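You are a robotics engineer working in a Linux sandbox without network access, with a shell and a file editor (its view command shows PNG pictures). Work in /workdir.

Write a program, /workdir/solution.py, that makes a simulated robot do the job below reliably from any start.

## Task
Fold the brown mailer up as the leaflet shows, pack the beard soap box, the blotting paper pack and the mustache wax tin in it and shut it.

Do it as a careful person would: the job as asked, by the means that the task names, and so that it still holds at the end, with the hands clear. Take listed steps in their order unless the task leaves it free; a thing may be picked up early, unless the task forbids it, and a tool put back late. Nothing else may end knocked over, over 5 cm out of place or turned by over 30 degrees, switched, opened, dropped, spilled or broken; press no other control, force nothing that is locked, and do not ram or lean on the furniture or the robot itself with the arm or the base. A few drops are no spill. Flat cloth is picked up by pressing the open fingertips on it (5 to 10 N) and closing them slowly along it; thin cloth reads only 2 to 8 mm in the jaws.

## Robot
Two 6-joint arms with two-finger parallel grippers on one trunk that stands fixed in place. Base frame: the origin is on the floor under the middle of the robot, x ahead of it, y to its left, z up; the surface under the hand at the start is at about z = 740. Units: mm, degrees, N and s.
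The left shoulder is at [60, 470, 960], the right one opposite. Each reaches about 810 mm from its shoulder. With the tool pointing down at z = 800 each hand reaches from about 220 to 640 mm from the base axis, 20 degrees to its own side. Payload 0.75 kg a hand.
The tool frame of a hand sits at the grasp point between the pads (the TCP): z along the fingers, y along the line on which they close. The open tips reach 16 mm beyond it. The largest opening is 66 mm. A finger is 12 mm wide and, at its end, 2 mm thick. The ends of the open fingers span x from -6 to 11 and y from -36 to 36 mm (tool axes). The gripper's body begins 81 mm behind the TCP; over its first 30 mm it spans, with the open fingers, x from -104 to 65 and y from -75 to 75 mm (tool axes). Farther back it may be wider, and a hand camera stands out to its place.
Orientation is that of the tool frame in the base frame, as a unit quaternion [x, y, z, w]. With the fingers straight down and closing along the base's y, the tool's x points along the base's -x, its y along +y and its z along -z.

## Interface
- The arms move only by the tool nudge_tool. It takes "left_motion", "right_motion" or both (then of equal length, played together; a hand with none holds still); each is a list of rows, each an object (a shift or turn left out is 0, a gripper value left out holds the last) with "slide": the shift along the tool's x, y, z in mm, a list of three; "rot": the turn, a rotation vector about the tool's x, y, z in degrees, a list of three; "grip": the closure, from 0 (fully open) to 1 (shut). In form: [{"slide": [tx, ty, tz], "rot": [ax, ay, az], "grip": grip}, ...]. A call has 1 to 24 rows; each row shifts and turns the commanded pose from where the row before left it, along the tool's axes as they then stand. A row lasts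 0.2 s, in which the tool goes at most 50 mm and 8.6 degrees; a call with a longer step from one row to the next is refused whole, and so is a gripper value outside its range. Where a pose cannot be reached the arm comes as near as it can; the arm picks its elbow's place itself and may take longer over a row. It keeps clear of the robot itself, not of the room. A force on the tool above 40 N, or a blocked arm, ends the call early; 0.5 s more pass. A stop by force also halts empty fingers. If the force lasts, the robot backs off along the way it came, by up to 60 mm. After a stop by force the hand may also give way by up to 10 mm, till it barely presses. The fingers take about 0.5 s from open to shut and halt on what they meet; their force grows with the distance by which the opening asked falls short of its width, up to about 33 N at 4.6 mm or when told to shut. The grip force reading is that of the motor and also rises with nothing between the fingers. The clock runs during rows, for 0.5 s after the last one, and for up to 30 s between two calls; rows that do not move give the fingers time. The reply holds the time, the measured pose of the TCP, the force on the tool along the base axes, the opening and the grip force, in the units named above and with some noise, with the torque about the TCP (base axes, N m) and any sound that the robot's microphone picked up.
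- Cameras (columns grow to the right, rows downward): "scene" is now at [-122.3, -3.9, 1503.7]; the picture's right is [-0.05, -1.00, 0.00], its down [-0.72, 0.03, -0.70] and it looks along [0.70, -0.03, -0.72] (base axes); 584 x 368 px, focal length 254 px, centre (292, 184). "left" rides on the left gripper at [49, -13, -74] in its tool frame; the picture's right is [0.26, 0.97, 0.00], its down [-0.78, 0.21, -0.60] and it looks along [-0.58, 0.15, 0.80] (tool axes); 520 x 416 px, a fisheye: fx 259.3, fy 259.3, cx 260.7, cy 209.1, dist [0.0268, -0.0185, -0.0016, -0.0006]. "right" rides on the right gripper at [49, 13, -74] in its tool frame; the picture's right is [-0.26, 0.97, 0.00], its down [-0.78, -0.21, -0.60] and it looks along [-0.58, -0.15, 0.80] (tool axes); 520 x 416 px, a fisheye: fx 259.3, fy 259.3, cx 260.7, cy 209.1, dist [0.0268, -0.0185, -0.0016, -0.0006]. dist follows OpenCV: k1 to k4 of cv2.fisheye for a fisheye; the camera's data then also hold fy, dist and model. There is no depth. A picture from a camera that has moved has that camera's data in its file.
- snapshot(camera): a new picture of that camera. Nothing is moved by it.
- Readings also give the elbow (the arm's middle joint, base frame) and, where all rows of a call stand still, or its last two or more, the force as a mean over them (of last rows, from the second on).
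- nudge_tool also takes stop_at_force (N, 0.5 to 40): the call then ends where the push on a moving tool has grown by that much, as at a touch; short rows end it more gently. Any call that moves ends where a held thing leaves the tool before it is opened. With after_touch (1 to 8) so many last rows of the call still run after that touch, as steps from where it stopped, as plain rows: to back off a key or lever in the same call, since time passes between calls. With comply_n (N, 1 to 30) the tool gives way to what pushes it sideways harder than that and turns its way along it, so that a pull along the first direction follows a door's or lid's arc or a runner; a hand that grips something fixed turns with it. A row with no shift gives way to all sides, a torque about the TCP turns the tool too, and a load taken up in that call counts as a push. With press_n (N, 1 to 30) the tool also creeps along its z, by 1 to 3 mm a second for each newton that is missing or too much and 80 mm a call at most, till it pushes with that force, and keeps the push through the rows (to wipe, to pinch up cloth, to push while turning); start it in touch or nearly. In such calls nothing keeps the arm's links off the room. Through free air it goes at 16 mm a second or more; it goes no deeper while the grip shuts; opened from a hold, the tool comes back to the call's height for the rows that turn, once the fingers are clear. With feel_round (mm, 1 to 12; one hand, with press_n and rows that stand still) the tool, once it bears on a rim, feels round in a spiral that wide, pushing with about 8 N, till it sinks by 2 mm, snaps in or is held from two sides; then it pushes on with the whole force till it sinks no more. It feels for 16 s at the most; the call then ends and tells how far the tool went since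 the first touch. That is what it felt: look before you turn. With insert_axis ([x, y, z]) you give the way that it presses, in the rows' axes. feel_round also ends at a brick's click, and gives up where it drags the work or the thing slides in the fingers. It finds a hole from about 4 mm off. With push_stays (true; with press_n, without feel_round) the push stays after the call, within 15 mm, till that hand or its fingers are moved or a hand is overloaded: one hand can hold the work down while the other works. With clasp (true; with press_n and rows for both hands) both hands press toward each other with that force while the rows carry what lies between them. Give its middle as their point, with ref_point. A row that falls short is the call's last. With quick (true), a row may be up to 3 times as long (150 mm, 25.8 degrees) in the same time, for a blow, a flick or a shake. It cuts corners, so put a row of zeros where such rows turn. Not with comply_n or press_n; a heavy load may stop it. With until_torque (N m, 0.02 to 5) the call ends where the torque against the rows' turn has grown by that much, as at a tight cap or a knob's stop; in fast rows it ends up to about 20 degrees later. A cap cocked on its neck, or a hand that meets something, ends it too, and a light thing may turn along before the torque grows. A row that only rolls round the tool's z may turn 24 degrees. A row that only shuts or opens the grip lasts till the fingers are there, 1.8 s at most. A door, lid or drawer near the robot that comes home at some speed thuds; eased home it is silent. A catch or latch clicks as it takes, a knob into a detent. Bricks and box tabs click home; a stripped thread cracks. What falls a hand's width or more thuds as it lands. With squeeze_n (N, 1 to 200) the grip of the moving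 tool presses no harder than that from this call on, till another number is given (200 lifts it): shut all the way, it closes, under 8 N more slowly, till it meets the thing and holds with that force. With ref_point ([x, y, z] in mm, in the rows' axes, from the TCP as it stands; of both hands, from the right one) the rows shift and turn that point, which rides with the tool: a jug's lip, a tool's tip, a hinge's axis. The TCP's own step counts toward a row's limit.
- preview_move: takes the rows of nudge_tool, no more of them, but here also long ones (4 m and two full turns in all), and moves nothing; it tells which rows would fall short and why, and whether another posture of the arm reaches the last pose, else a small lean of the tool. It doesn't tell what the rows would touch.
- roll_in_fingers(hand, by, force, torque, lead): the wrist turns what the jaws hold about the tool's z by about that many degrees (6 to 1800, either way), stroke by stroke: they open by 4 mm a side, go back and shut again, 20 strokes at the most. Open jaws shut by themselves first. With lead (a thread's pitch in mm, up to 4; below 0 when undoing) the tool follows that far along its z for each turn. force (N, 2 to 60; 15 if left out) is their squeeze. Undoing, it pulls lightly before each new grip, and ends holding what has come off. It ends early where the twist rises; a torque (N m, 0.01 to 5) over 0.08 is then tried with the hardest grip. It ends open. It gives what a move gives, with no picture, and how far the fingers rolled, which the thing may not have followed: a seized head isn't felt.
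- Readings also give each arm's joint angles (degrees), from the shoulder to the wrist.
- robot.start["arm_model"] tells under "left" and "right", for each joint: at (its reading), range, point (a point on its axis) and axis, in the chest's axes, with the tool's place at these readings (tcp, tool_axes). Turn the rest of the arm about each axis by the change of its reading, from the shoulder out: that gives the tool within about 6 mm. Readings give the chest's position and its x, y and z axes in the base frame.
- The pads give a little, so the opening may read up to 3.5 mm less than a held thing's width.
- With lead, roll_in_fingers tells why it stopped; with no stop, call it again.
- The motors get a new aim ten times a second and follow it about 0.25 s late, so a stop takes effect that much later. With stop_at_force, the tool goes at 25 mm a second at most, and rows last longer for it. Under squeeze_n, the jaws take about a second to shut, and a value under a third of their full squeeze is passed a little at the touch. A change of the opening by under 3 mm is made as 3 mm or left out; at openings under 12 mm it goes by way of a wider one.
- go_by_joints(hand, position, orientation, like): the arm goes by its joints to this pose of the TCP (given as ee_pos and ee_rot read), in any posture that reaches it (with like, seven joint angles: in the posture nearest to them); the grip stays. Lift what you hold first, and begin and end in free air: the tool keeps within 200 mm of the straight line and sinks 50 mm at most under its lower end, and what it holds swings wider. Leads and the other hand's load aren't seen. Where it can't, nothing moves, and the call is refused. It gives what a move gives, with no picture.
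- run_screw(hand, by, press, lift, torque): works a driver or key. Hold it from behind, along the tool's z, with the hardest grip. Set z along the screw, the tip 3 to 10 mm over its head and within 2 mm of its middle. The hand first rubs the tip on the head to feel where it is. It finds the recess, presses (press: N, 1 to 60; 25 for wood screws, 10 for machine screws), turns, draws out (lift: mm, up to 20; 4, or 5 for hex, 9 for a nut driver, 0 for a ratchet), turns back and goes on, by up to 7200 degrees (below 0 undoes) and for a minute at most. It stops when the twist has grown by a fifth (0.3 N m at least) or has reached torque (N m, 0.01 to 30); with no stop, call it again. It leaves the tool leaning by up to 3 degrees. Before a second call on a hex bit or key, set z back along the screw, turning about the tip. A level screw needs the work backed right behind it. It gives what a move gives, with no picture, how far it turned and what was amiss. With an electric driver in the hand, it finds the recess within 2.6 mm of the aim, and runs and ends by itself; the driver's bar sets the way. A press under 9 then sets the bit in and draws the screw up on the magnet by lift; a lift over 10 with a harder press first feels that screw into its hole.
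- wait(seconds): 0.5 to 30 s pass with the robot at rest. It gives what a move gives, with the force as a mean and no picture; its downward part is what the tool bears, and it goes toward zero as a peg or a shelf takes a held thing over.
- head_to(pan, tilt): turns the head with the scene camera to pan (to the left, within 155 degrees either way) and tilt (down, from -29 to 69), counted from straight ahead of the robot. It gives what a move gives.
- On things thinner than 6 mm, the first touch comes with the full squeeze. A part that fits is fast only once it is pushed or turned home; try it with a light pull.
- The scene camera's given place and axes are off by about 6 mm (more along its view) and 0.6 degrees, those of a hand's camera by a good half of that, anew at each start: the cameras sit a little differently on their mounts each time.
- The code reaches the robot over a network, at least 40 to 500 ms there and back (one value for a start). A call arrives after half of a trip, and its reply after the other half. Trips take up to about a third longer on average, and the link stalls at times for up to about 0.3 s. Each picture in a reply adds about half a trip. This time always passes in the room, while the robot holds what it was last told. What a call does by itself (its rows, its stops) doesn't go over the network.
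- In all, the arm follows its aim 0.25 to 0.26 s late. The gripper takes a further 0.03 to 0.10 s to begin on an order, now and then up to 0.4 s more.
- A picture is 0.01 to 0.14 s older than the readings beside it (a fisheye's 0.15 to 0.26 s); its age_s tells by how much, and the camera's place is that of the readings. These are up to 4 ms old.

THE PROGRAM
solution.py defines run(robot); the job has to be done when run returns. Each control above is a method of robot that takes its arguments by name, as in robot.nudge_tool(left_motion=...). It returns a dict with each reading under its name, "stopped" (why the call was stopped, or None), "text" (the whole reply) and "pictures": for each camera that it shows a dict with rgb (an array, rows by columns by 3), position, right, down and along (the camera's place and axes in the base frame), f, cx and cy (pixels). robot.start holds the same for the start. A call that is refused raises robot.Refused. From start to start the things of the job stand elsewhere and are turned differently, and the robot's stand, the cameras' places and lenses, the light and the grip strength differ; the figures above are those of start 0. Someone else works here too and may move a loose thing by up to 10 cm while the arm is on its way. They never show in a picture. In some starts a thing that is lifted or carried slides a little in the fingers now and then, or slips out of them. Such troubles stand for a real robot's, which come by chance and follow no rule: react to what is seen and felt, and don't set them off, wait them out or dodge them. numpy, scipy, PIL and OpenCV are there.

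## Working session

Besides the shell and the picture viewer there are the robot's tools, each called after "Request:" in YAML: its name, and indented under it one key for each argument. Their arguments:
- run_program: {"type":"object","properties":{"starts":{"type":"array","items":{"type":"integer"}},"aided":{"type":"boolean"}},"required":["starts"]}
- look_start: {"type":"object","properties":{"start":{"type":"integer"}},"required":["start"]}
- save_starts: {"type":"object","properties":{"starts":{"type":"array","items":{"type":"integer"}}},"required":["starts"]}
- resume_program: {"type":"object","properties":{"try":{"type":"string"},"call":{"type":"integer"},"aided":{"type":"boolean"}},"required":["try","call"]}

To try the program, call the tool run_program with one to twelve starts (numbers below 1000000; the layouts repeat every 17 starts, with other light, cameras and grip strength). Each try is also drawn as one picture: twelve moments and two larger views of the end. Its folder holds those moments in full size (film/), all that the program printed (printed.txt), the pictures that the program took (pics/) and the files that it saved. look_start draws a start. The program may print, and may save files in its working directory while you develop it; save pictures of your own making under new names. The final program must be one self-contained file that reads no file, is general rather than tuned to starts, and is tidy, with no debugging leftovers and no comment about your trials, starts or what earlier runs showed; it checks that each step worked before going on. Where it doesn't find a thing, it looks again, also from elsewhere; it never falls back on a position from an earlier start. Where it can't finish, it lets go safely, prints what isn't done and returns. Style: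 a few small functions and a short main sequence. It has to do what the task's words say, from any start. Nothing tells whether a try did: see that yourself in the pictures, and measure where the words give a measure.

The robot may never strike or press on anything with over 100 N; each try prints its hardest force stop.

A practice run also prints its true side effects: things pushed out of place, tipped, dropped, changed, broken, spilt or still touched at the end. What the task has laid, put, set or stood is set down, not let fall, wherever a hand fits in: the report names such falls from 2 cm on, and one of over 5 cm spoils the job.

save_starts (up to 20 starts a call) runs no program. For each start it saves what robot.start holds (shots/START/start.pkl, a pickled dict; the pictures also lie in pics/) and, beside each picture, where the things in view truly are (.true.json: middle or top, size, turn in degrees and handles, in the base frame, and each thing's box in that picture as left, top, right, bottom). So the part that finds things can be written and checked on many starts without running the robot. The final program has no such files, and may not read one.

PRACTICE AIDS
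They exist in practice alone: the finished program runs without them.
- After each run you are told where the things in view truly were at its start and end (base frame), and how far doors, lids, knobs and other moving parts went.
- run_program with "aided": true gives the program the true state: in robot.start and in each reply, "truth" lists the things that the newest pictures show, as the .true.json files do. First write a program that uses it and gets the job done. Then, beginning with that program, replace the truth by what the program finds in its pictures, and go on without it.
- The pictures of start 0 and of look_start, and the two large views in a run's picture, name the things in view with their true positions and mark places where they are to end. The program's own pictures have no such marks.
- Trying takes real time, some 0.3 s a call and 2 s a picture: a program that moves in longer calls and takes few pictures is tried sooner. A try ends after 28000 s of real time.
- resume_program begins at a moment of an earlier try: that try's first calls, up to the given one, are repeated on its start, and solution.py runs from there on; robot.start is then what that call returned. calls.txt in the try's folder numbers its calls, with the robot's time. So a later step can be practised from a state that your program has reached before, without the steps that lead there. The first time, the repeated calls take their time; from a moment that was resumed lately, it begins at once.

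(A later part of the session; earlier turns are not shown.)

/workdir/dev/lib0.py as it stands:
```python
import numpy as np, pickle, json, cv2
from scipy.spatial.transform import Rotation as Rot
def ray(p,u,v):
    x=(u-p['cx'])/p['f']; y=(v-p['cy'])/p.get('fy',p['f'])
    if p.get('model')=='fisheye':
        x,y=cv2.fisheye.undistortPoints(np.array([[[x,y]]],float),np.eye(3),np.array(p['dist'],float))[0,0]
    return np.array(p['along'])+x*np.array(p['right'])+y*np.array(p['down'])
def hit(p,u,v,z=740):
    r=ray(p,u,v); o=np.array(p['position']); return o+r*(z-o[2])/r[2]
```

```bash
cd /workdir; cat >> dev/lib0.py <<'EOF'
def sheet(ims,path='/tmp/a.png',cols=3,scale=1.0,labels=None):
    ims=[cv2.resize(i,None,fx=scale,fy=scale,interpolation=cv2.INTER_CUBIC if scale>1 else cv2.INTER_AREA) for i in ims]
    H=max(i.shape[0] for i in ims); W=max(i.shape[1] for i in ims)
    rows=(len(ims)+cols-1)//cols
    m=np.zeros((H*rows,W*cols,3),np.uint8)
    for j,i in enumerate(ims):
        i=np.ascontiguousarray(i).copy()
        cv2.putText(i,str(labels[j] if labels else j),(5,18),0,0.55,(255,0,0),2)
        m[(j//cols)*H:(j//cols)*H+i.shape[0],(j%cols)*W:(j%cols)*W+i.shape[1]]=i
    cv2.imwrite(path,m[:,:,::-1])
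EOF
python3 -c "
import sys; sys.path.insert(0,'dev')
from lib0 import *
L=pickle.load(open('runs/004_start0/log.pkl','rb'))
sheet([r['pictures'][h]['rgb'] for h,r in L][:12],cols=3)
"
```

```text
(no output)
```

View /tmp/a.png

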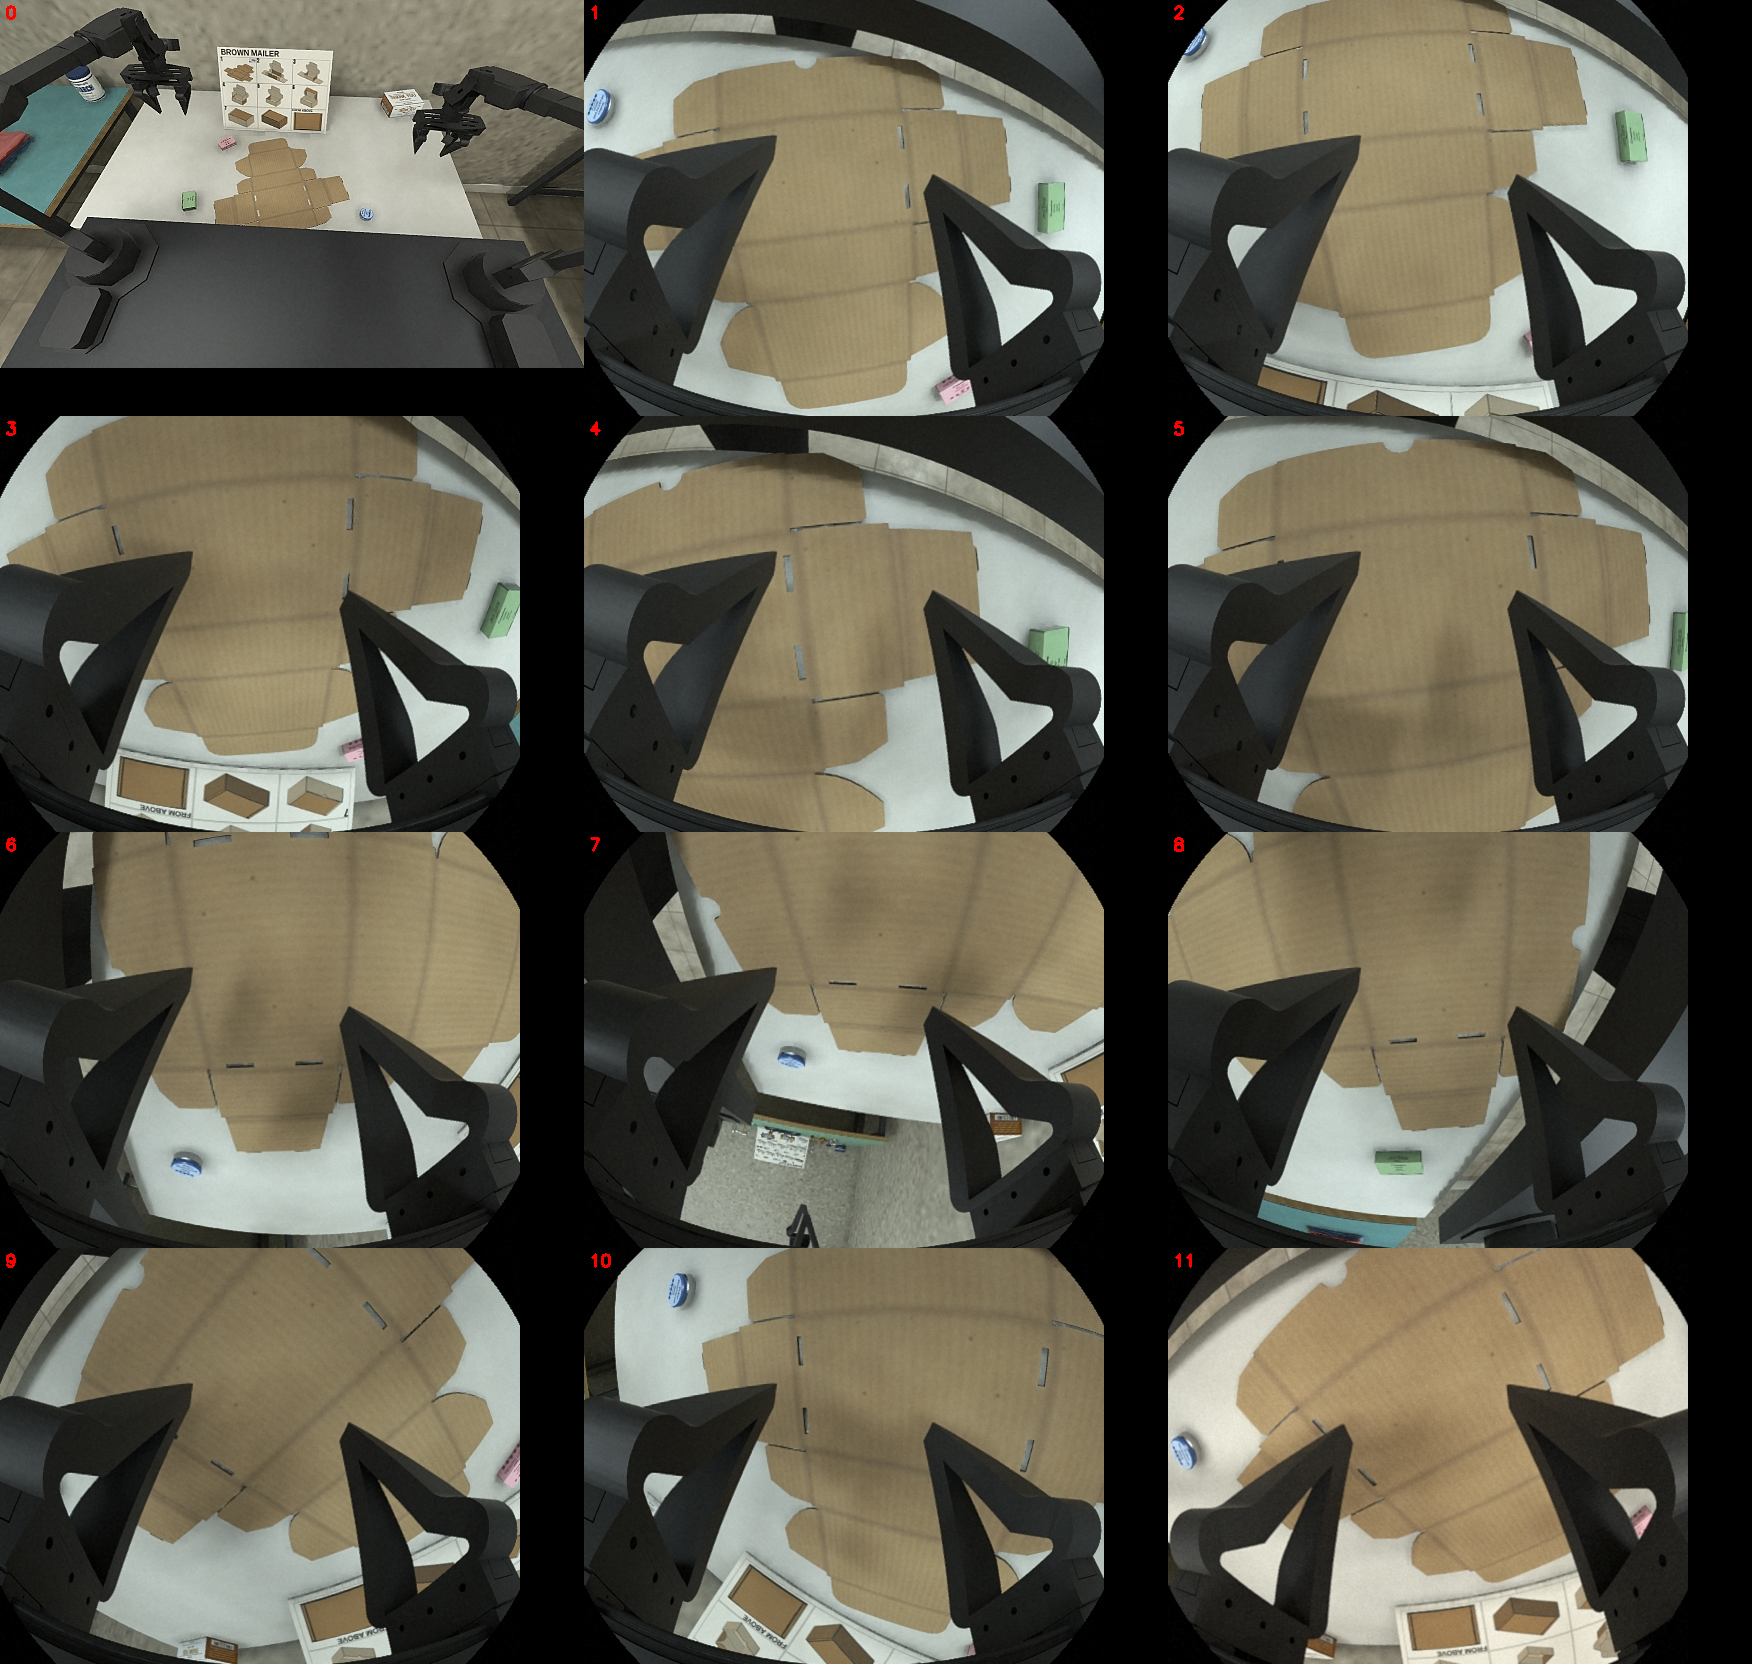

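```bash
cd /workdir; cat >> dev/lib0.py <<'EOF'
def campose(p):
    R=np.array([p['right'],p['down'],p['along']]).T
    U,_,V=np.linalg.svd(R)
    T=np.eye(4); T[:3,:3]=U@V; T[:3,3]=p['position']; return T
def proj(p,Pc):
    if p.get('model')=='fisheye':
        r=np.hypot(Pc[...,0],Pc[...,1])+1e-9; th=np.arctan2(r,Pc[...,2]); k=p['dist']; t2=th*th
        d=th*(1+t2*(k[0]+t2*(k[1]+t2*(k[2]+t2*k[3]))))/r
    else: d=1/np.maximum(Pc[...,2],1e-6)
    return np.stack([p['cx']+p['f']*d*Pc[...,0],p['cy']+p.get('fy',p['f'])*d*Pc[...,1]],-1)
def mframe(x,y,yaw,z=740):
    T=np.eye(4); T[:3,:3]=Rot.from_euler('z',yaw+90,degrees=True).as_matrix(); T[:3,3]=[x,y,z]; return T
def rectify(p,Tmc,z=3,s=2,U=(-140,300),V=(-245,245)):
    u=np.arange(U[1],U[0],-1/s); v=np.arange(V[1],V[0],-1/s)
    uu,vv=np.meshgrid(u,v,indexing='ij')
    P=np.stack([uu,vv,np.full_like(uu,z)],-1)
    Pc=(P-Tmc[:3,3])@Tmc[:3,:3]
    px=proj(p,Pc).astype(np.float32)
    return cv2.remap(p['rgb'],px[...,0],px[...,1],cv2.INTER_CUBIC)
def grid(im,s=2,U=(-140,300),V=(-245,245),step=50):
    im=im.copy()
    for u in range(-100,301,step):
        for v in range(-200,201,step):
            cv2.drawMarker(im,(int((V[1]-v)*s),int((U[1]-u)*s)),(255,0,0),cv2.MARKER_CROSS,7)
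    return im
EOF
python3 -c "
import sys; sys.path.insert(0,'dev')
from lib0 import *
L=pickle.load(open('runs/004_start0/log.pkl','rb'))
M=mframe(321,63,-72.8)
ims=[]
for i in (1,2):
    h,r=L[i]; p=r['pictures'][h]
    ims.append(grid(rectify(p,np.linalg.inv(M)@campose(p))))
sheet(ims,cols=2)
"
```

```text
(no output)
```

View /tmp/a.png

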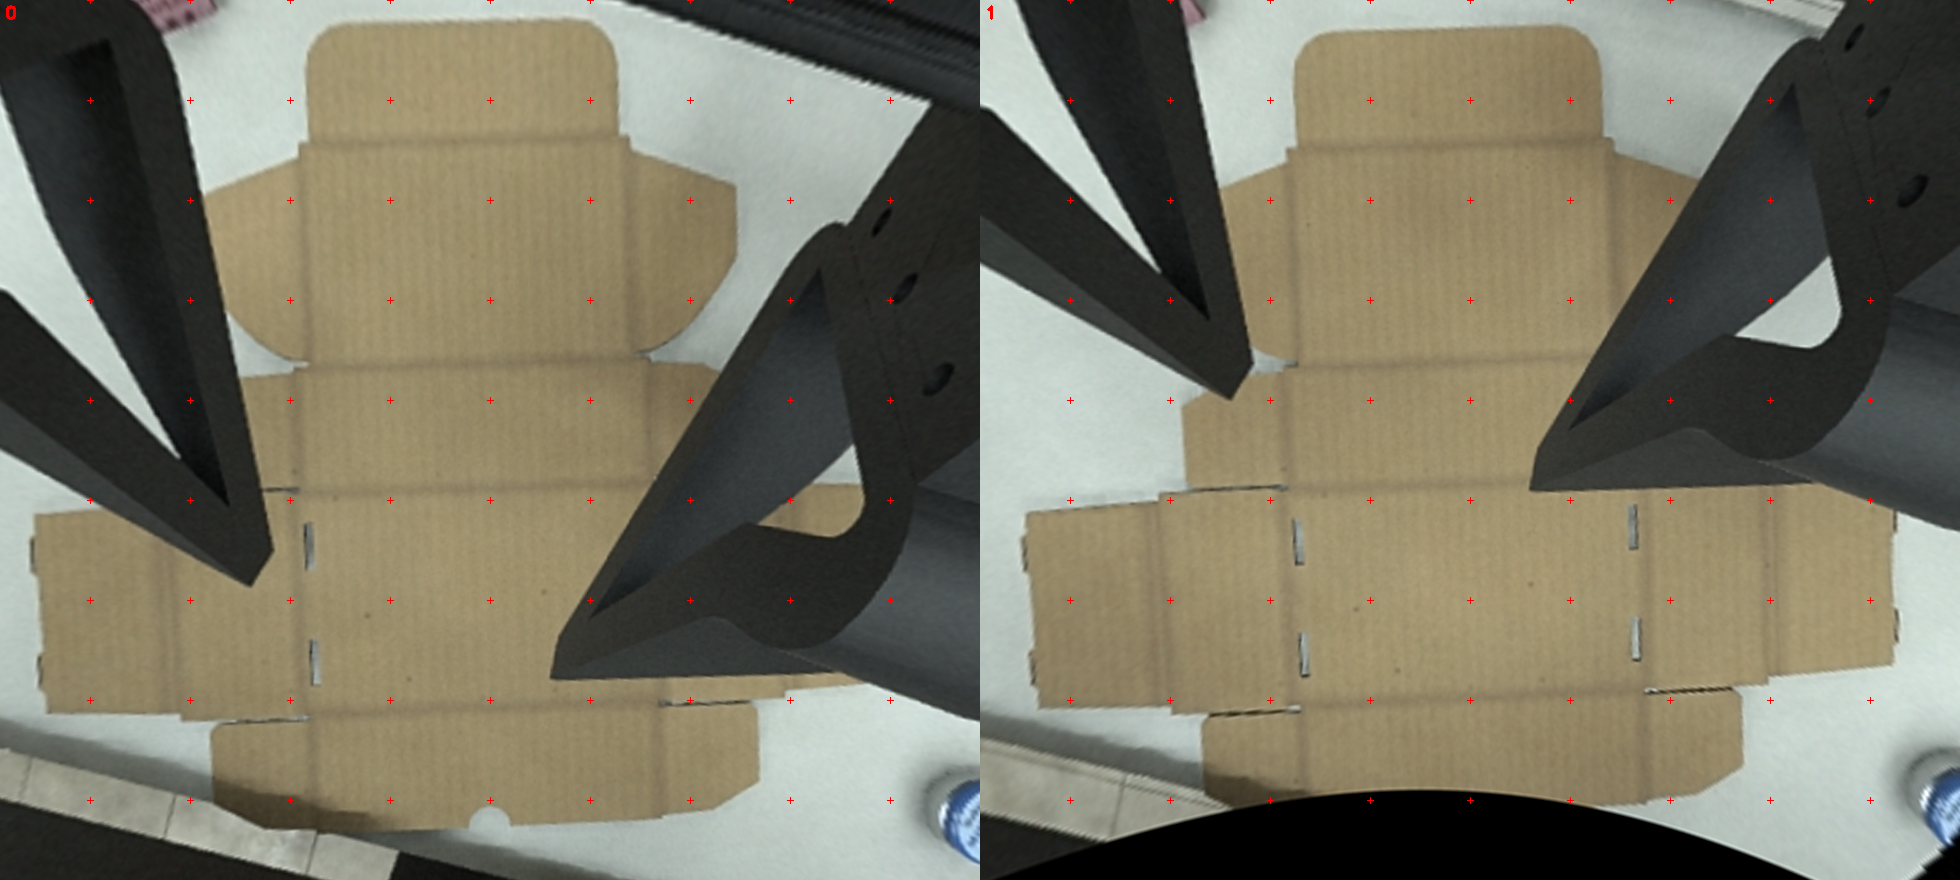

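```bash
cd /workdir; cat > dev/geo.py <<'EOF'
import sys; sys.path.insert(0,'dev')
from lib0 import *
from collections import defaultdict
from scipy.optimize import least_squares
S=[]
for i in range(17):
    allt={}
    for c in ['scene','left','right']:
        for t in json.load(open(f'shots/{i}/pics/000_{c}.true.json'))['things']: allt[t['name']]=t
    S.append(allt)
obs=[]
for i,a in enumerate(S):
    for n,t in a.items():
        if 'moves' in t:
            for k in ('centre','pivot'): obs.append((i,n[13:]+' '+k,t[k][:2]))
            if 'handles' in t: obs.append((i,n[13:]+' handle',t['handles'][0][:2]))
    obs.append((i,'base',a['brown mailer']['centre'][:2]))
names=sorted({o[1] for o in obs})
x0=np.r_[np.array([[*a['brown mailer']['centre'][:2],a['brown mailer']['yaw']] for a in S]).ravel(),np.zeros(2*len(names))]
def res(x):
    P=x[:51].reshape(-1,3); Q=x[51:].reshape(-1,2); r=[]
    for i,n,p in obs:
        a=np.radians(P[i,2]+90); q=Q[names.index(n)]
        r+=[P[i,0]+np.cos(a)*q[0]-np.sin(a)*q[1]-p[0],P[i,1]+np.sin(a)*q[0]+np.cos(a)*q[1]-p[1]]
    r+=list(Q[names.index('base')]*100); r+=[100*Q[names.index('lid centre')][1]]
    return np.array(r)
s=least_squares(res,x0); Q=s.x[51:].reshape(-1,2)
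print(np.std(s.fun))
for n,q in zip(names,Q): print(n,q.round(2))
P=s.x[:51].reshape(-1,3); print(P.round(1).tolist()); np.save('dev/true_poses.npy',P)
for i,a in enumerate(S): print(i,[ (n,t) for n,t in a.items() if not n.startswith(('brown','beard','blot','must'))])
EOF
python3 dev/geo.py
```

```text
0.2671641236079896
back wall centre [8.815e+01 6.000e-02]
back wall pivot [56.49  0.1 ]
base [0. 0.]
front wall centre [-8.777e+01 -1.000e-02]
front wall pivot [-56.37  -0.08]
left back ear centre [ 86.64 115.02]
left back ear handle [ 82.7  134.45]
left back ear pivot [88.74 90.07]
left front ear centre [-86.91 115.  ]
left front ear handle [-82.82 134.46]
left front ear pivot [-88.84  89.77]
left inner wall centre [ -0.22 194.15]
left inner wall handle [ -0.27 217.52]
left inner wall pivot [ -0.18 163.01]
left lid wing centre [174.75 105.4 ]
left lid wing handle [186.05 128.17]
left lid wing pivot [172.7   82.06]
left outer wall centre [ -0.22 124.94]
left outer wall pivot [-7.00e-02  9.35e+01]
left wall top centre [ -0.23 159.87]
left wall top pivot [-7.0000e-02  1.5635e+02]
lid centre [174.4  -0. ]
lid pivot [119.4   0.2]
right back ear centre [  86.76 -114.71]
right back ear handle [  82.83 -134.27]
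right back ear pivot [ 88.75 -89.75]
right front ear centre [ -86.5  -115.04]
right front ear handle [ -82.6  -134.56]
right front ear pivot [-88.59 -89.91]
right inner wall centre [ 1.1000e-01 -1.9416e+02]
right inner wall handle [   0.22 -217.36]
right inner wall pivot [   0.17 -163.13]
right lid wing centre [ 174.9  -105.12]
right lid wing handle [ 186.32 -127.76]
right lid wing pivot [172.83 -81.74]
right outer wall centre [ 1.1000e-01 -1.2504e+02]
right outer wall pivot [-3.000e-02 -9.318e+01]
right wall top centre [ 1.0000e-01 -1.5988e+02]
right wall top pivot [ 1.2000e-01 -1.5614e+02]
tuck flap centre [256.95   0.49]
tuck flap handle [277.08   0.6 ]
tuck flap pivot [2.2903e+02 1.0000e-02]
[[320.8, 62.9, -72.9], [325.8, 64.2, -79.1], [304.1, 23.9, -53.3], [261.8, 169.5, -58.2], [297.6, 92.9, -116.4], [286.1, -5.9, -73.0], [310.3, 94.8, -105.5], [288.3, 35.9, -80.5], [353.9, 10.2, -61.1], [267.2, 45.9, -88.7], [353.1, 144.9, -124.6], [356.8, 73.1, -56.6], [373.8, -102.0, -126.1], [325.3, 41.9, -65.7], [351.2, 27.3, -101.1], [317.7, -7.3, -86.2], [337.8, 62.2, -124.6]]
0 []
1 []
2 []
3 []
4 []
5 []
6 []
7 []
8 []
9 []
10 []
11 []
12 []
13 []
14 []
15 []
16 []
```

```bash
cd /workdir; cat > dev/mosaic.py <<'EOF'
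import sys; sys.path.insert(0,'dev')
from lib0 import *
from scipy.optimize import least_squares
from scipy.ndimage import map_coordinates
L=pickle.load(open('runs/004_start0/log.pkl','rb'))
M=mframe(320.8,62.9,-72.9)
# creases (dark lines) as the datum: (u0,v0,u1,v1)
cre=[(-56.5,-85,-56.5,85),(56.5,-85,56.5,85),(119.4,-78,119.4,78),(229,-72,229,72)]
for s in (1,-1): cre+=[(-115,90*s,-62,90*s),(62,90*s,115,90*s),(128,81.9*s,220,81.9*s),(-50,159.6*s,50,159.6*s),(-14,93.3*s,14,93.3*s)]
out=[(-119.2,-85,-119.2,-15),(-119.2,15,-119.2,85),(285,-55,285,55)]
for s in (1,-1): out+=[(-18,225.2*s,18,225.2*s),(-95,140*s,-65,140*s),(65,140*s,95,140*s)]
def samp(segs,step=4):
    P=[];N=[]
    for a,b,c,d in segs:
        n=int(np.hypot(c-a,d-b)/step)+1; t=np.linspace(0,1,n)
        P+=list(np.c_[a+(c-a)*t,b+(d-b)*t]); nn=np.array([d-b,a-c])/np.hypot(c-a,d-b); N+=[nn]*n
    return np.array(P),np.array(N)
def dT(x):
    T=np.eye(4); T[:3,:3]=Rot.from_rotvec(x[:3]).as_matrix(); T[:3,3]=x[3:]; return T
def px(p,T,P,z=2.8):
    P3=np.concatenate([P,np.full(P.shape[:-1]+(1,),z)],-1)
    return proj(p,(P3-T[:3,3])@T[:3,:3])
acc=0;wacc=0;poses={}
for i,(h,r) in enumerate(L):
    if h=='scene': continue
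    p=r['pictures'][h]; T0=np.linalg.inv(M)@campose(p); T=T0.copy()
    im=p['rgb'].astype(float); g=cv2.GaussianBlur(im.sum(2)/3,(0,0),0.8)
    br=cv2.GaussianBlur((im[...,0]-im[...,2])/(im.sum(2)+30),(0,0),0.6)
    ok=cv2.erode((cv2.GaussianBlur(im.max(2),(0,0),1)>85).astype(np.uint8),np.ones((7,7),np.uint8))
    Pc,Nc=samp(cre); Po,No=samp(out)
    for rng in (14,10,6,4,3,3):
        t=np.arange(-rng-4,rng+4.01,0.25); obs=[]
        for P,N,kind in ((Pc,Nc,0),(Po,No,1)):
            Tn=np.c_[-N[:,1],N[:,0]]
            prof=0
            for a in (-3,-1.5,0,1.5,3):
                q=px(p,T,P[:,None]+N[:,None]*t[None,:,None]+a*Tn[:,None]); prof=prof+map_coordinates(br if kind else g,[q[...,1],q[...,0]],order=1)/5
            q=px(p,T,P[:,None]+N[:,None]*t[None,:,None])
            v=map_coordinates(ok,[q[...,1],q[...,0]],order=0).min(1)>0
            if kind: sc=np.abs(prof[:,20:-12]-prof[:,12:-20]); thr=0.04
            else: sc=np.minimum(prof[:,32:],prof[:,:-32])*0.3+(prof[:,32:]+prof[:,:-32])*0.35-prof[:,16:-16]; thr=3
            k=sc.argmax(1); v&=sc.max(1)>thr
            for j in np.nonzero(v)[0]: obs.append((*P[j],*N[j],*q[j,k[j]+16]))
        obs=np.array(obs)
        d=np.array([ray(p,*o[4:]) for o in obs])@campose(p)[:3,:3]
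        def res(x):
            Tn=T0@dT(x); dd=d@Tn[:3,:3].T; X=Tn[:3,3]+dd*((2.8-Tn[2,3])/dd[:,2:])
            return np.r_[((X[:,:2]-obs[:,:2])*obs[:,2:4]).sum(1),x[:3]*10,x[3:]*0.03]
        s=least_squares(res,np.zeros(6),loss='cauchy',f_scale=max(0.5,rng/6)); T=T0@dT(s.x)
    Tt=np.eye(4); Tt[:3,:3]=Rot.from_quat(r[h+'_ee_rot']).as_matrix(); Tt[:3,3]=r[h+'_ee_pos']
    Ttrue=M@T@np.linalg.inv(campose(p))@Tt
    print(i,h,len(obs),np.median(np.abs(s.fun)).round(2),'tcp err',(Ttrue[:3,3]-Tt[:3,3]).round(1),'rot',np.degrees(Rot.from_matrix(Ttrue[:3,:3]@Tt[:3,:3].T).as_rotvec()).round(1),r[h+'_joint angles'])
    poses[i]=T
    if np.median(np.abs(s.fun))<0.4:
        R=rectify(p,T,2.8,4).astype(float); w=rectify({**p,'rgb':ok.astype(np.float32)},T,2.8,4)>0.9
        uu,vv=np.meshgrid(np.arange(300,-140,-.25),np.arange(245,-245,-.25),indexing='ij')
        dist=np.sqrt((uu-T[0,3])**2+(vv-T[1,3])**2+T[2,3]**2); w=w*(150/dist)**8
        acc=acc+R*w[...,None]; wacc=wacc+w
m=(acc/(wacc[...,None]+1e-12)).clip(0,255).astype(np.uint8)
cv2.imwrite('dev/mosaic.png',m[:,:,::-1]); pickle.dump(poses,open('dev/poses004.pkl','wb'))
m=m[:,:1040].copy()
for u in range(-130,300,10):
    for v in range(-10,245,10):
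        cv2.circle(m,((245-v)*4,(300-u)*4),2 if u%50==0 and v%50==0 else 1,(255,0,0) if u%50==0 or v%50==0 else (0,0,255),-1)
cv2.imwrite('/tmp/a.png',m[:,:,::-1])
EOF
python3 dev/mosaic.py
```

```text
Traceback (most recent call last):
  File "/workdir/dev/mosaic.py", line 50, in <module>
    Tt=np.eye(4); Tt[:3,:3]=Rot.from_quat(r[h+'_ee_rot']).as_matrix(); Tt[:3,3]=r[h+'_ee_pos']
                                          ~^^^^^^^^^^^^^
KeyError: 'left_ee_rot'
```

View /tmp/a.png

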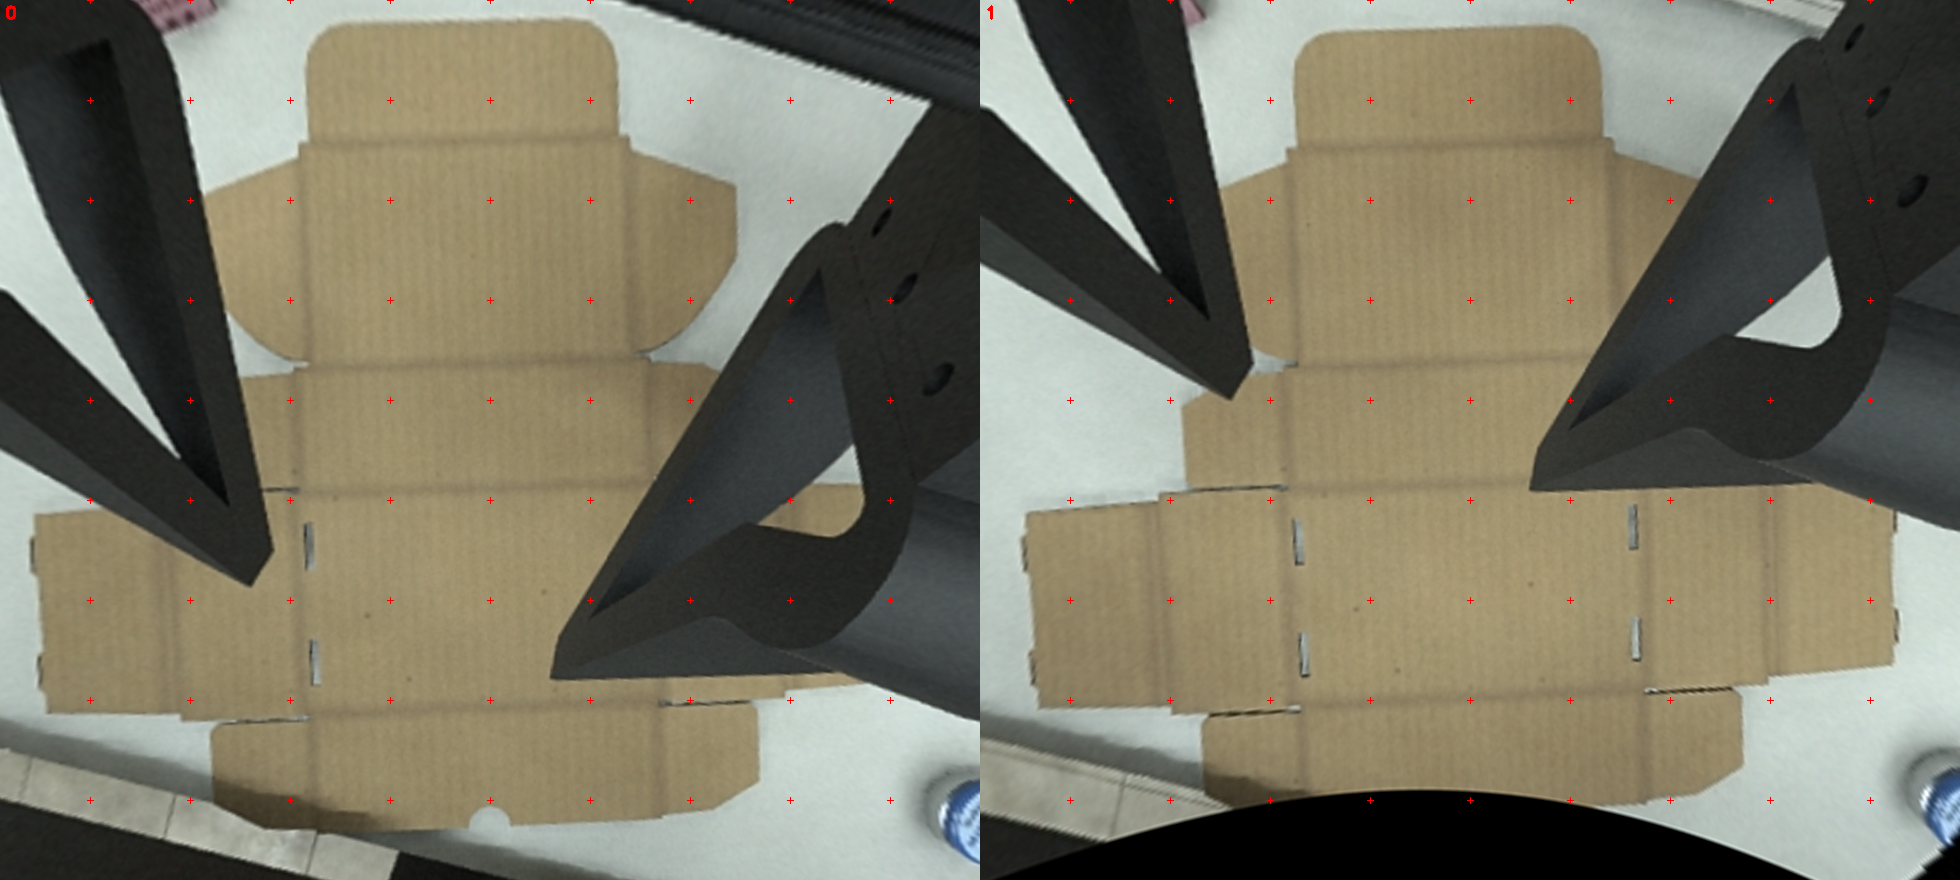

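```bash
cd /workdir; python3 - <<'EOF'
s=open('dev/mosaic.py').read()
s=s.replace("    Tt=np.eye(4); Tt[:3,:3]=Rot.from_quat(r[h+'_ee_rot']).as_matrix(); Tt[:3,3]=r[h+'_ee_pos']\n","    Tt=campose(p)@X[h]\n").replace(",r[h+'_joint angles'])",",Tt[:3,3].round())")
s=s.replace("acc=0;","""S0=pickle.load(open('shots/0/start.pkl','rb')); X={}
for h in ('left','right'):
    Tt=np.eye(4); Tt[:3,:3]=Rot.from_quat(S0[h+'_ee_rot']).as_matrix(); Tt[:3,3]=S0[h+'_ee_pos']; X[h]=np.linalg.inv(campose(S0['pictures'][h]))@Tt
print(L[1][1].keys())
acc=0;""")
open('dev/mosaic.py','w').write(s)
EOF
python3 dev/mosaic.py
```

```text
dict_keys(['stopped', 'text', 'taken', 'pictures'])
dict_keys(['stopped', 'text', 'taken', 'pictures'])
1 left 325 0.25 tcp err [ 5.3 -3.3  7. ] rot [-1.   1.7 -2.1] [328.  73. 893.]Traceback (most recent call last):
  File "/workdir/dev/mosaic.py", line 66, in <module>
    acc=acc+R*w[...,None]; wacc=wacc+w
                                ^^^^
NameError: name 'wacc' is not defined. Did you mean: 'acc'?
```

```bash
cd /workdir; python3 - <<'EOF'
s=open('dev/mosaic.py').read()
import re
i=s.index("wS0=pickle"); j=s.index("poses={}")
s=s[:i]+"wacc=0;"+s[j:]
open('dev/mosaic.py','w').write(s)
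EOF
python3 dev/mosaic.py
```

```text
dict_keys(['stopped', 'text', 'taken', 'pictures'])
1 left 325 0.25 tcp err [ 5.3 -3.3  7. ] rot [-1.   1.7 -2.1] [328.  73. 893.]
2 left 351 0.49 tcp err [ 6.2 -2.6  6.4] rot [-1.2  1.7 -2.3] [419. 102. 892.]
3 left 296 0.26 tcp err [ 2.9 -1.8  5.8] rot [ 0.5  1.6 -1.9] [298.  74. 844.]
4 left 191 0.28 tcp err [ 4.4 -2.7  7.4] rot [-1.1  1.7 -1.7] [280. 170. 817.]
5 left 225 0.29 tcp err [ 5.8 -4.3  7.1] rot [-0.3  2.  -1.9] [319.  64. 813.]
6 left 207 0.27 tcp err [-1.   4.1  6.1] rot [-0.3  0.9 -2.1] [318.  65. 833.]
7 left 173 0.29 tcp err [-0.5  5.2  5. ] rot [-0.4 -0.5 -1.8] [316.  63. 835.]
8 left 183 0.27 tcp err [5.6 3.8 5.6] rot [-0.9  1.1 -2.1] [319.  66. 843.]
9 left 240 0.26 tcp err [ 0.5 -0.2  6. ] rot [ 0.6  1.4 -1.9] [318.  63. 843.]
10 left 237 0.28 tcp err [3.3 0.1 6.9] rot [ 0.2  0.2 -1.9] [317.  63. 834.]
11 right 270 0.28 tcp err [-2.2  1.3  0.9] rot [ 2.2  2.  -1.5] [298.  68. 851.]
12 right 122 0.29 tcp err [-0.8  4.1  6.8] rot [ 1.4 -0.7 -2.9] [328. -56. 801.]
13 right 212 0.47 tcp err [-4.5  3.8  0.1] rot [ 2.2  1.4 -2. ] [320.  57. 841.]
14 right 191 0.26 tcp err [ 3.3 -1.9  4.7] rot [ 2.8  1.2 -3.5] [317.  55. 826.]
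15 right 186 0.45 tcp err [-3.1  2.4 -0.2] rot [ 1.   1.9 -1.4] [320.  57. 841.]
16 right 266 0.43 tcp err [-3.2  2.5  0.1] rot [ 2.1  1.4 -1.6] [320.  56. 840.]
17 right 248 0.27 tcp err [ 4.6 -0.3  4.8] rot [ 1.6  1.1 -3.6] [317.  55. 827.]
```

View /tmp/a.png

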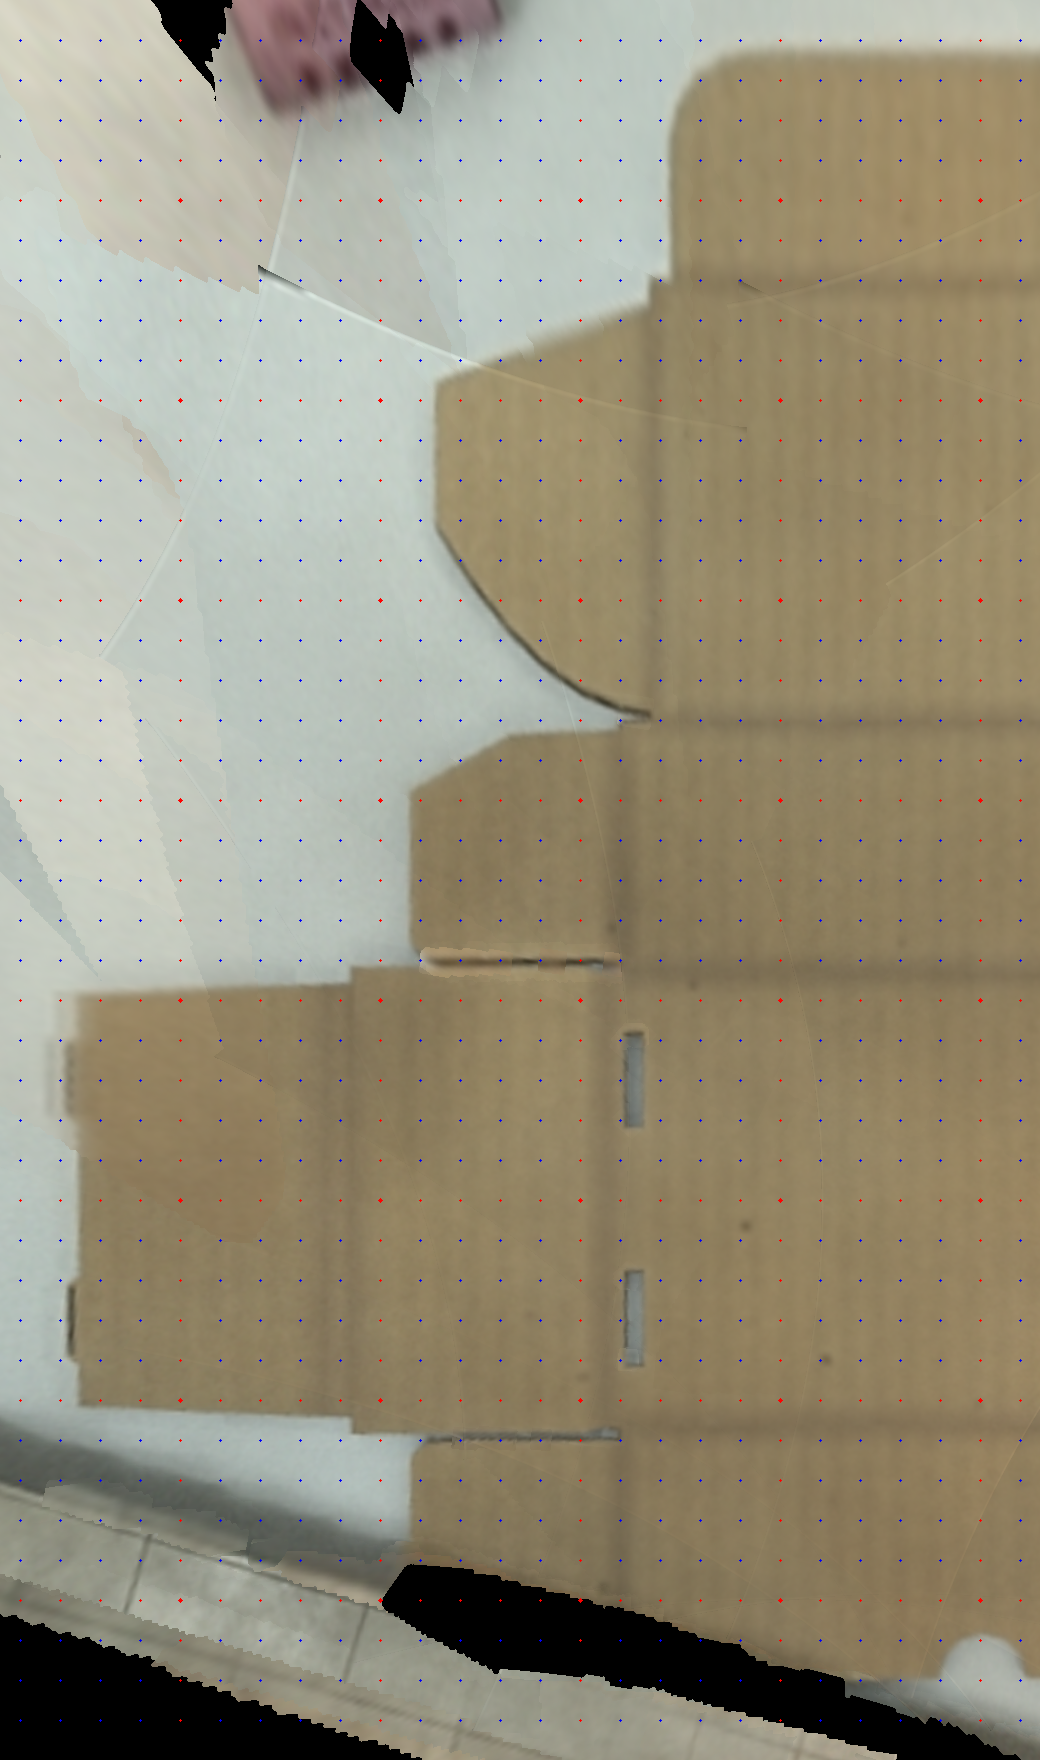

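```bash
cd /workdir; mkdir -p src; cat > dev/kin.py <<'EOF'
import numpy as np
from scipy.spatial.transform import Rotation as Rot
SIDE={'left':1,'right':-1}
def rx(a): c,s=np.cos(a),np.sin(a); return np.array([[1,0,0],[0,c,-s],[0,s,c]])
def ry(a): c,s=np.cos(a),np.sin(a); return np.array([[c,0,s],[0,1,0],[-s,0,c]])
def rz(a): c,s=np.cos(a),np.sin(a); return np.array([[c,-s,0],[s,c,0],[0,0,1]])
def pose(R,p):
    T=np.eye(4); T[:3,:3]=R; T[:3,3]=p; return T
UP=np.array([59.55,0,300]); FORE=300.; HAND=199.8
TOOL=ry(np.pi/2)
def chain(h,q):
    s=SIDE[h]; q=np.radians(q)
    p0=np.array([60,470*s,960.]); R0=rz(-s*q[0]); R1=R0@ry(q[1]); p1=p0+R1@UP
    R2=R1@ry(q[2]-np.pi/2); p2=p1+R2[:,0]*FORE
    R3=R2@rx(-s*q[3]); R4=R3@ry(q[4]); R5=R4@rx(-s*q[5])
    return [p0,p0,p1,p2,p2,p2],[-s*R0[:,2],R0[:,1],R1[:,1],-s*R2[:,0],R3[:,1],-s*R4[:,0]],pose(R5@TOOL,p2+R5[:,0]*HAND)
def fk(h,q): return chain(h,q)[2]
def ik(h,T,near=None,flip=False):
    s=SIDE[h]; w=T[:3,3]-T[:3,2]*HAND-np.array([60,470*s,960.])
    a0=np.arctan2(w[1],w[0]); r=np.hypot(w[0],w[1]); d=np.hypot(r,w[2]); L=np.linalg.norm(UP)
    if d>L+FORE-0.5: return None
    el=np.arctan2(w[2],r)+np.arccos((L*L+d*d-FORE**2)/(2*L*d))
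    q1=np.arctan2(UP[2],UP[0])-el
    pit=-np.arctan2(w[2]-L*np.sin(el),r-L*np.cos(el))
    W=(rz(a0)@ry(pit)).T@T[:3,:3]@TOOL.T
    b=np.arccos(np.clip(W[0,0],-1,1)); a=np.arctan2(W[1,0],-W[2,0]); c=np.arctan2(W[0,1],W[0,2])
    if flip: a,b,c=a+np.pi,-b,c+np.pi
    q=np.degrees([-s*a0,q1,pit-q1+np.pi/2,-s*a,b,-s*c]); q=(q+180)%360-180
    return q
def joints(r,h): q=r[h+'_joint angles']; return np.array(q[:2]+q[3:])
def rpose(r,h): return pose(Rot.from_quat(r[h+'_ee_rot']).as_matrix(),r[h+'_ee_pos'])
EOF
python3 - <<'EOF'
import sys,pickle,re; sys.path.insert(0,'dev')
from kin import *
np.set_printoptions(precision=2,suppress=True,linewidth=170)
for h in SIDE:
  E=[]
  for i in range(17):
    s=pickle.load(open(f'shots/{i}/start.pkl','rb'))
    a=s['arm_model'][h]['at']; q=np.array(a[:2]+a[3:]); T=fk(h,q)
    E.append(np.r_[T[:3,3]-np.array(s['arm_model'][h]['tcp'])-[0,0,960],np.degrees(Rot.from_matrix(T[:3,:3]@np.array(s['arm_model'][h]['tool_axes'])).as_rotvec()),ik(h,rpose(s,h))-q])
  print(np.mean(E,0),np.std(E,0))
def down(yaw=0,pitch=0,roll=0):
    return (Rot.from_euler('z',yaw,degrees=True)*Rot.from_euler('y',-pitch,degrees=True)*Rot.from_euler('x',roll,degrees=True)*Rot.from_quat([0,1,0,0])).as_matrix()
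T=pose(down(),[330,100,900.]); h='left'; n=0
for l in open('runs/004_start0/printed.txt'):
    if 'found no' in l: continue
    v=[eval(x) for x in re.findall(r'\[[^\[\]]*\]',l)]
    if l[0]=='[': T=T@pose(np.eye(3),v[0])
    if l[0]=='(':
        pos,y,p,ro=eval(l[:l.index(')')+1]); T=pose(down(y,p,ro),pos); n+=1
        if n>10: h='right'
    q=np.array(v[-1][:2]+v[-1][3:]); qc=ik(h,T)
    if l[0]=='(' or np.random.rand()<0.3: print(l[:11],qc,q-qc)
EOF
```

```text
[-0.08 -0.01 -0.05 -0.    0.04 -0.04  0.03  0.   -0.01 -0.05 -0.04  0.05] [0.03 0.03 0.05 0.   0.01 0.   0.02 0.04 0.05 0.04 0.05 0.05]
[-0.09 -0.   -0.06  0.    0.05  0.04  0.01 -0.11  0.18 -0.07 -0.11  0.02] [0.03 0.03 0.04 0.   0.   0.   0.02 0.11 0.22 0.04 0.11 0.04]
go 6.1 [325 [53.88 24.45 86.78  0.   68.77 53.88] [ 0.12  0.05  1.02  0.1  -0.07 -0.48]
zero 9.5 [3 [53.88 24.45 86.78  0.   68.77 53.88] [ 0.02  0.35  0.62  0.2   0.03 -0.38]
[0, 0, 4] 1 [53.88 25.33 87.81  0.   66.86 53.88] [ 0.02  0.27 -0.01  0.2   0.34 -0.38]
[0, 0, -4]  [53.88 25.33 87.81  0.   66.86 53.88] [ 0.02  0.97  0.59  0.2  -0.16 -0.38]
[0, 0, -4]  [53.88 25.03 87.48  0.   67.49 53.88] [ 0.02  1.27  0.92  0.2  -0.19 -0.38]
[0, 0, -4]  [53.88 24.74 87.13  0.   68.13 53.88] [ 0.02  1.56  0.67  0.2  -0.03 -0.38]
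[0, 0, -4]  [53.88 24.45 86.78  0.   68.77 53.88] [-0.08  1.75  0.72  0.2  -0.07 -0.38]
[0, 0, -4]  [53.88 23.4  85.25  0.   71.36 53.88] [-0.08  2.    0.65  0.2  -0.06 -0.38]
[0, 0, -4]  [53.88 23.15 84.83  0.   72.01 53.88] [-0.08  2.05  0.57  0.2  -0.01 -0.38]
[4, 0, 0] 3 [55.95 22.4  90.11  0.   67.49 55.95] [-0.35  2.   -0.11  0.2   0.31 -0.45]
[-4, 0, 0]  [53.08 25.32 85.36  0.   69.33 53.08] [ 0.12  0.28  0.94  0.2  -0.13 -0.08]
[-4, 0, 0]  [52.3  26.21 83.89  0.   69.91 52.3 ] [ 0.    0.29  0.81  0.2  -0.11 -0.1 ]
[-4, 0, 0]  [51.91 26.66 83.13  0.   70.21 51.91] [-0.01  0.34  0.77  0.2  -0.01 -0.11]
[4, 0, 0] 5 [53.88 24.45 86.78  0.   68.77 53.88] [-0.38  1.95 -0.08  0.2   0.23 -0.58]
[0, -4, 0]  [52.67 22.17 90.48  0.   67.35 52.67] [-0.17  1.43  0.62  0.2   0.05 -0.27]
[0, -4, 0]  [52.98 22.73 89.58  0.   67.69 52.98] [-0.28  0.87  0.82  0.2  -0.19 -0.38]
[0, -4, 0]  [53.28 23.3  88.66  0.   68.04 53.28] [-0.18  0.3   0.94  0.1  -0.14 -0.28]
[0, -4, 0]  [53.88 24.45 86.78  0.   68.77 53.88] [-0.18  0.35  0.72  0.1   0.03 -0.28]
[0, -4, 0]  [54.17 25.04 85.81  0.   69.15 54.17] [-0.17  0.36  0.79  0.1  -0.05 -0.27]
[0, -4, 0]  [55.03 26.84 82.84  0.   70.33 55.03] [-0.13  0.36  0.76  0.1  -0.03 -0.23]
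[0, -4, 0]  [55.3  27.45 81.81  0.   70.74 55.3 ] [-0.    0.35  0.89  0.1  -0.14 -0.2 ]
([330, 70,  [47.24 43.98 57.84 21.81 98.91 46.67] [ 0.16  0.22  0.96 -0.71 -0.41  0.23]
([420, 100, [ 38.82  60.73  25.76  20.45 116.22  44.22] [-0.12  0.87  0.04  0.15  0.28  0.38]
([300, 70,  [59.04 29.07 87.35  0.   63.58 59.04] [-0.04  2.13 -0.25  0.2   0.42 -0.34]
([280, 170, [43.16 31.53 98.14 20.82 74.21 33.17] [ 0.14  0.47 -0.44 -0.52  0.09  0.23]
([320, 60,  [48.72 50.01 62.35 22.08 88.6  44.04] [-0.12  0.29  0.95 -0.18 -0.3  -0.14]
([320, 60,  [ 57.62  33.26  82.07   0.    64.66 -32.38] [-0.12  1.84  0.23  0.   -0.06  0.18]
([320, 60,  [ 50.02  23.05 106.17  36.85  32.39 -68.31] [ 0.18  1.95 -0.37 -1.15  0.71  0.91]
([320, 60,  [ 57.62  33.26  82.07   0.    64.66 147.62] [-0.22  0.34  0.83  0.2  -0.16 -0.32]
([320, 60,  [57.62 33.26 82.07  0.   64.66 12.62] [-0.02  0.34  0.73  0.   -0.16  0.18]
([320, 60,  [ 50.02  23.05 106.17  36.85  32.39  21.69] [ 0.08  1.95 -0.27 -0.55  0.51 -0.09]
([300, 70,  [66.04 60.83 28.1   0.   91.07 66.04] [ 0.06  0.47  0.8   0.3  -0.07 -0.34]
([330, -50, [48.63 53.35 55.78 22.05 91.63 45.18] [-0.13  2.45 -0.38 -0.45 -0.03  0.42]
([320, 60,  [ 63.87  60.48  30.7    0.    88.82 -26.13] [0.03 0.62 0.4  0.1  0.28 0.33]
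([320, 60,  [ 58.85  38.71  77.78  23.88  39.71 -46.44] [ 0.15  2.39 -0.28 -0.58  0.59  0.44]
([320, 60,  [ 63.87  60.48  30.7    0.    88.82 153.87] [-0.07  0.52  0.7   0.1  -0.12 -0.27]
([320, 60,  [63.87 60.48 30.7   0.   88.82 18.87] [-0.07  0.92  0.1  -0.1   0.38  0.23]
([320, 60,  [58.85 38.71 77.78 23.88 39.71 43.56] [ 0.05  2.19 -0.08 -0.18  0.49 -0.26]
```

```bash
cd /workdir; python3 - <<'EOF'
import sys; sys.path.insert(0,'dev')
from lib0 import *
ims=[]
for i in range(17):
    s=pickle.load(open(f'shots/{i}/start.pkl','rb')); p=s['pictures']['scene']
    xs=np.arange(1000,100,-3.); ys=np.arange(750,-750,-3.)
    xx,yy=np.meshgrid(xs,ys,indexing='ij'); P=np.stack([xx,yy,np.full_like(xx,740)],-1); T=campose(p)
    px=proj(p,(P-T[:3,3])@T[:3,:3]).astype(np.float32)
    im=cv2.remap(p['rgb'],px[...,0],px[...,1],cv2.INTER_LINEAR)
    for x in (200,400,600,800): cv2.line(im,(0,(1000-x)//3),(499,(1000-x)//3),(255,0,0),1)
    cv2.line(im,(250,0),(250,299),(255,0,0),1)
    ims.append(im)
    if i==0: print(hit(p,54,288,833),hit(p,467,270,833))
sheet(ims,cols=4,scale=0.9)
EOF
```

```text
[176.70486576 610.25985434 833.        ] [ 173.67704392 -504.00599422  833.        ]
```

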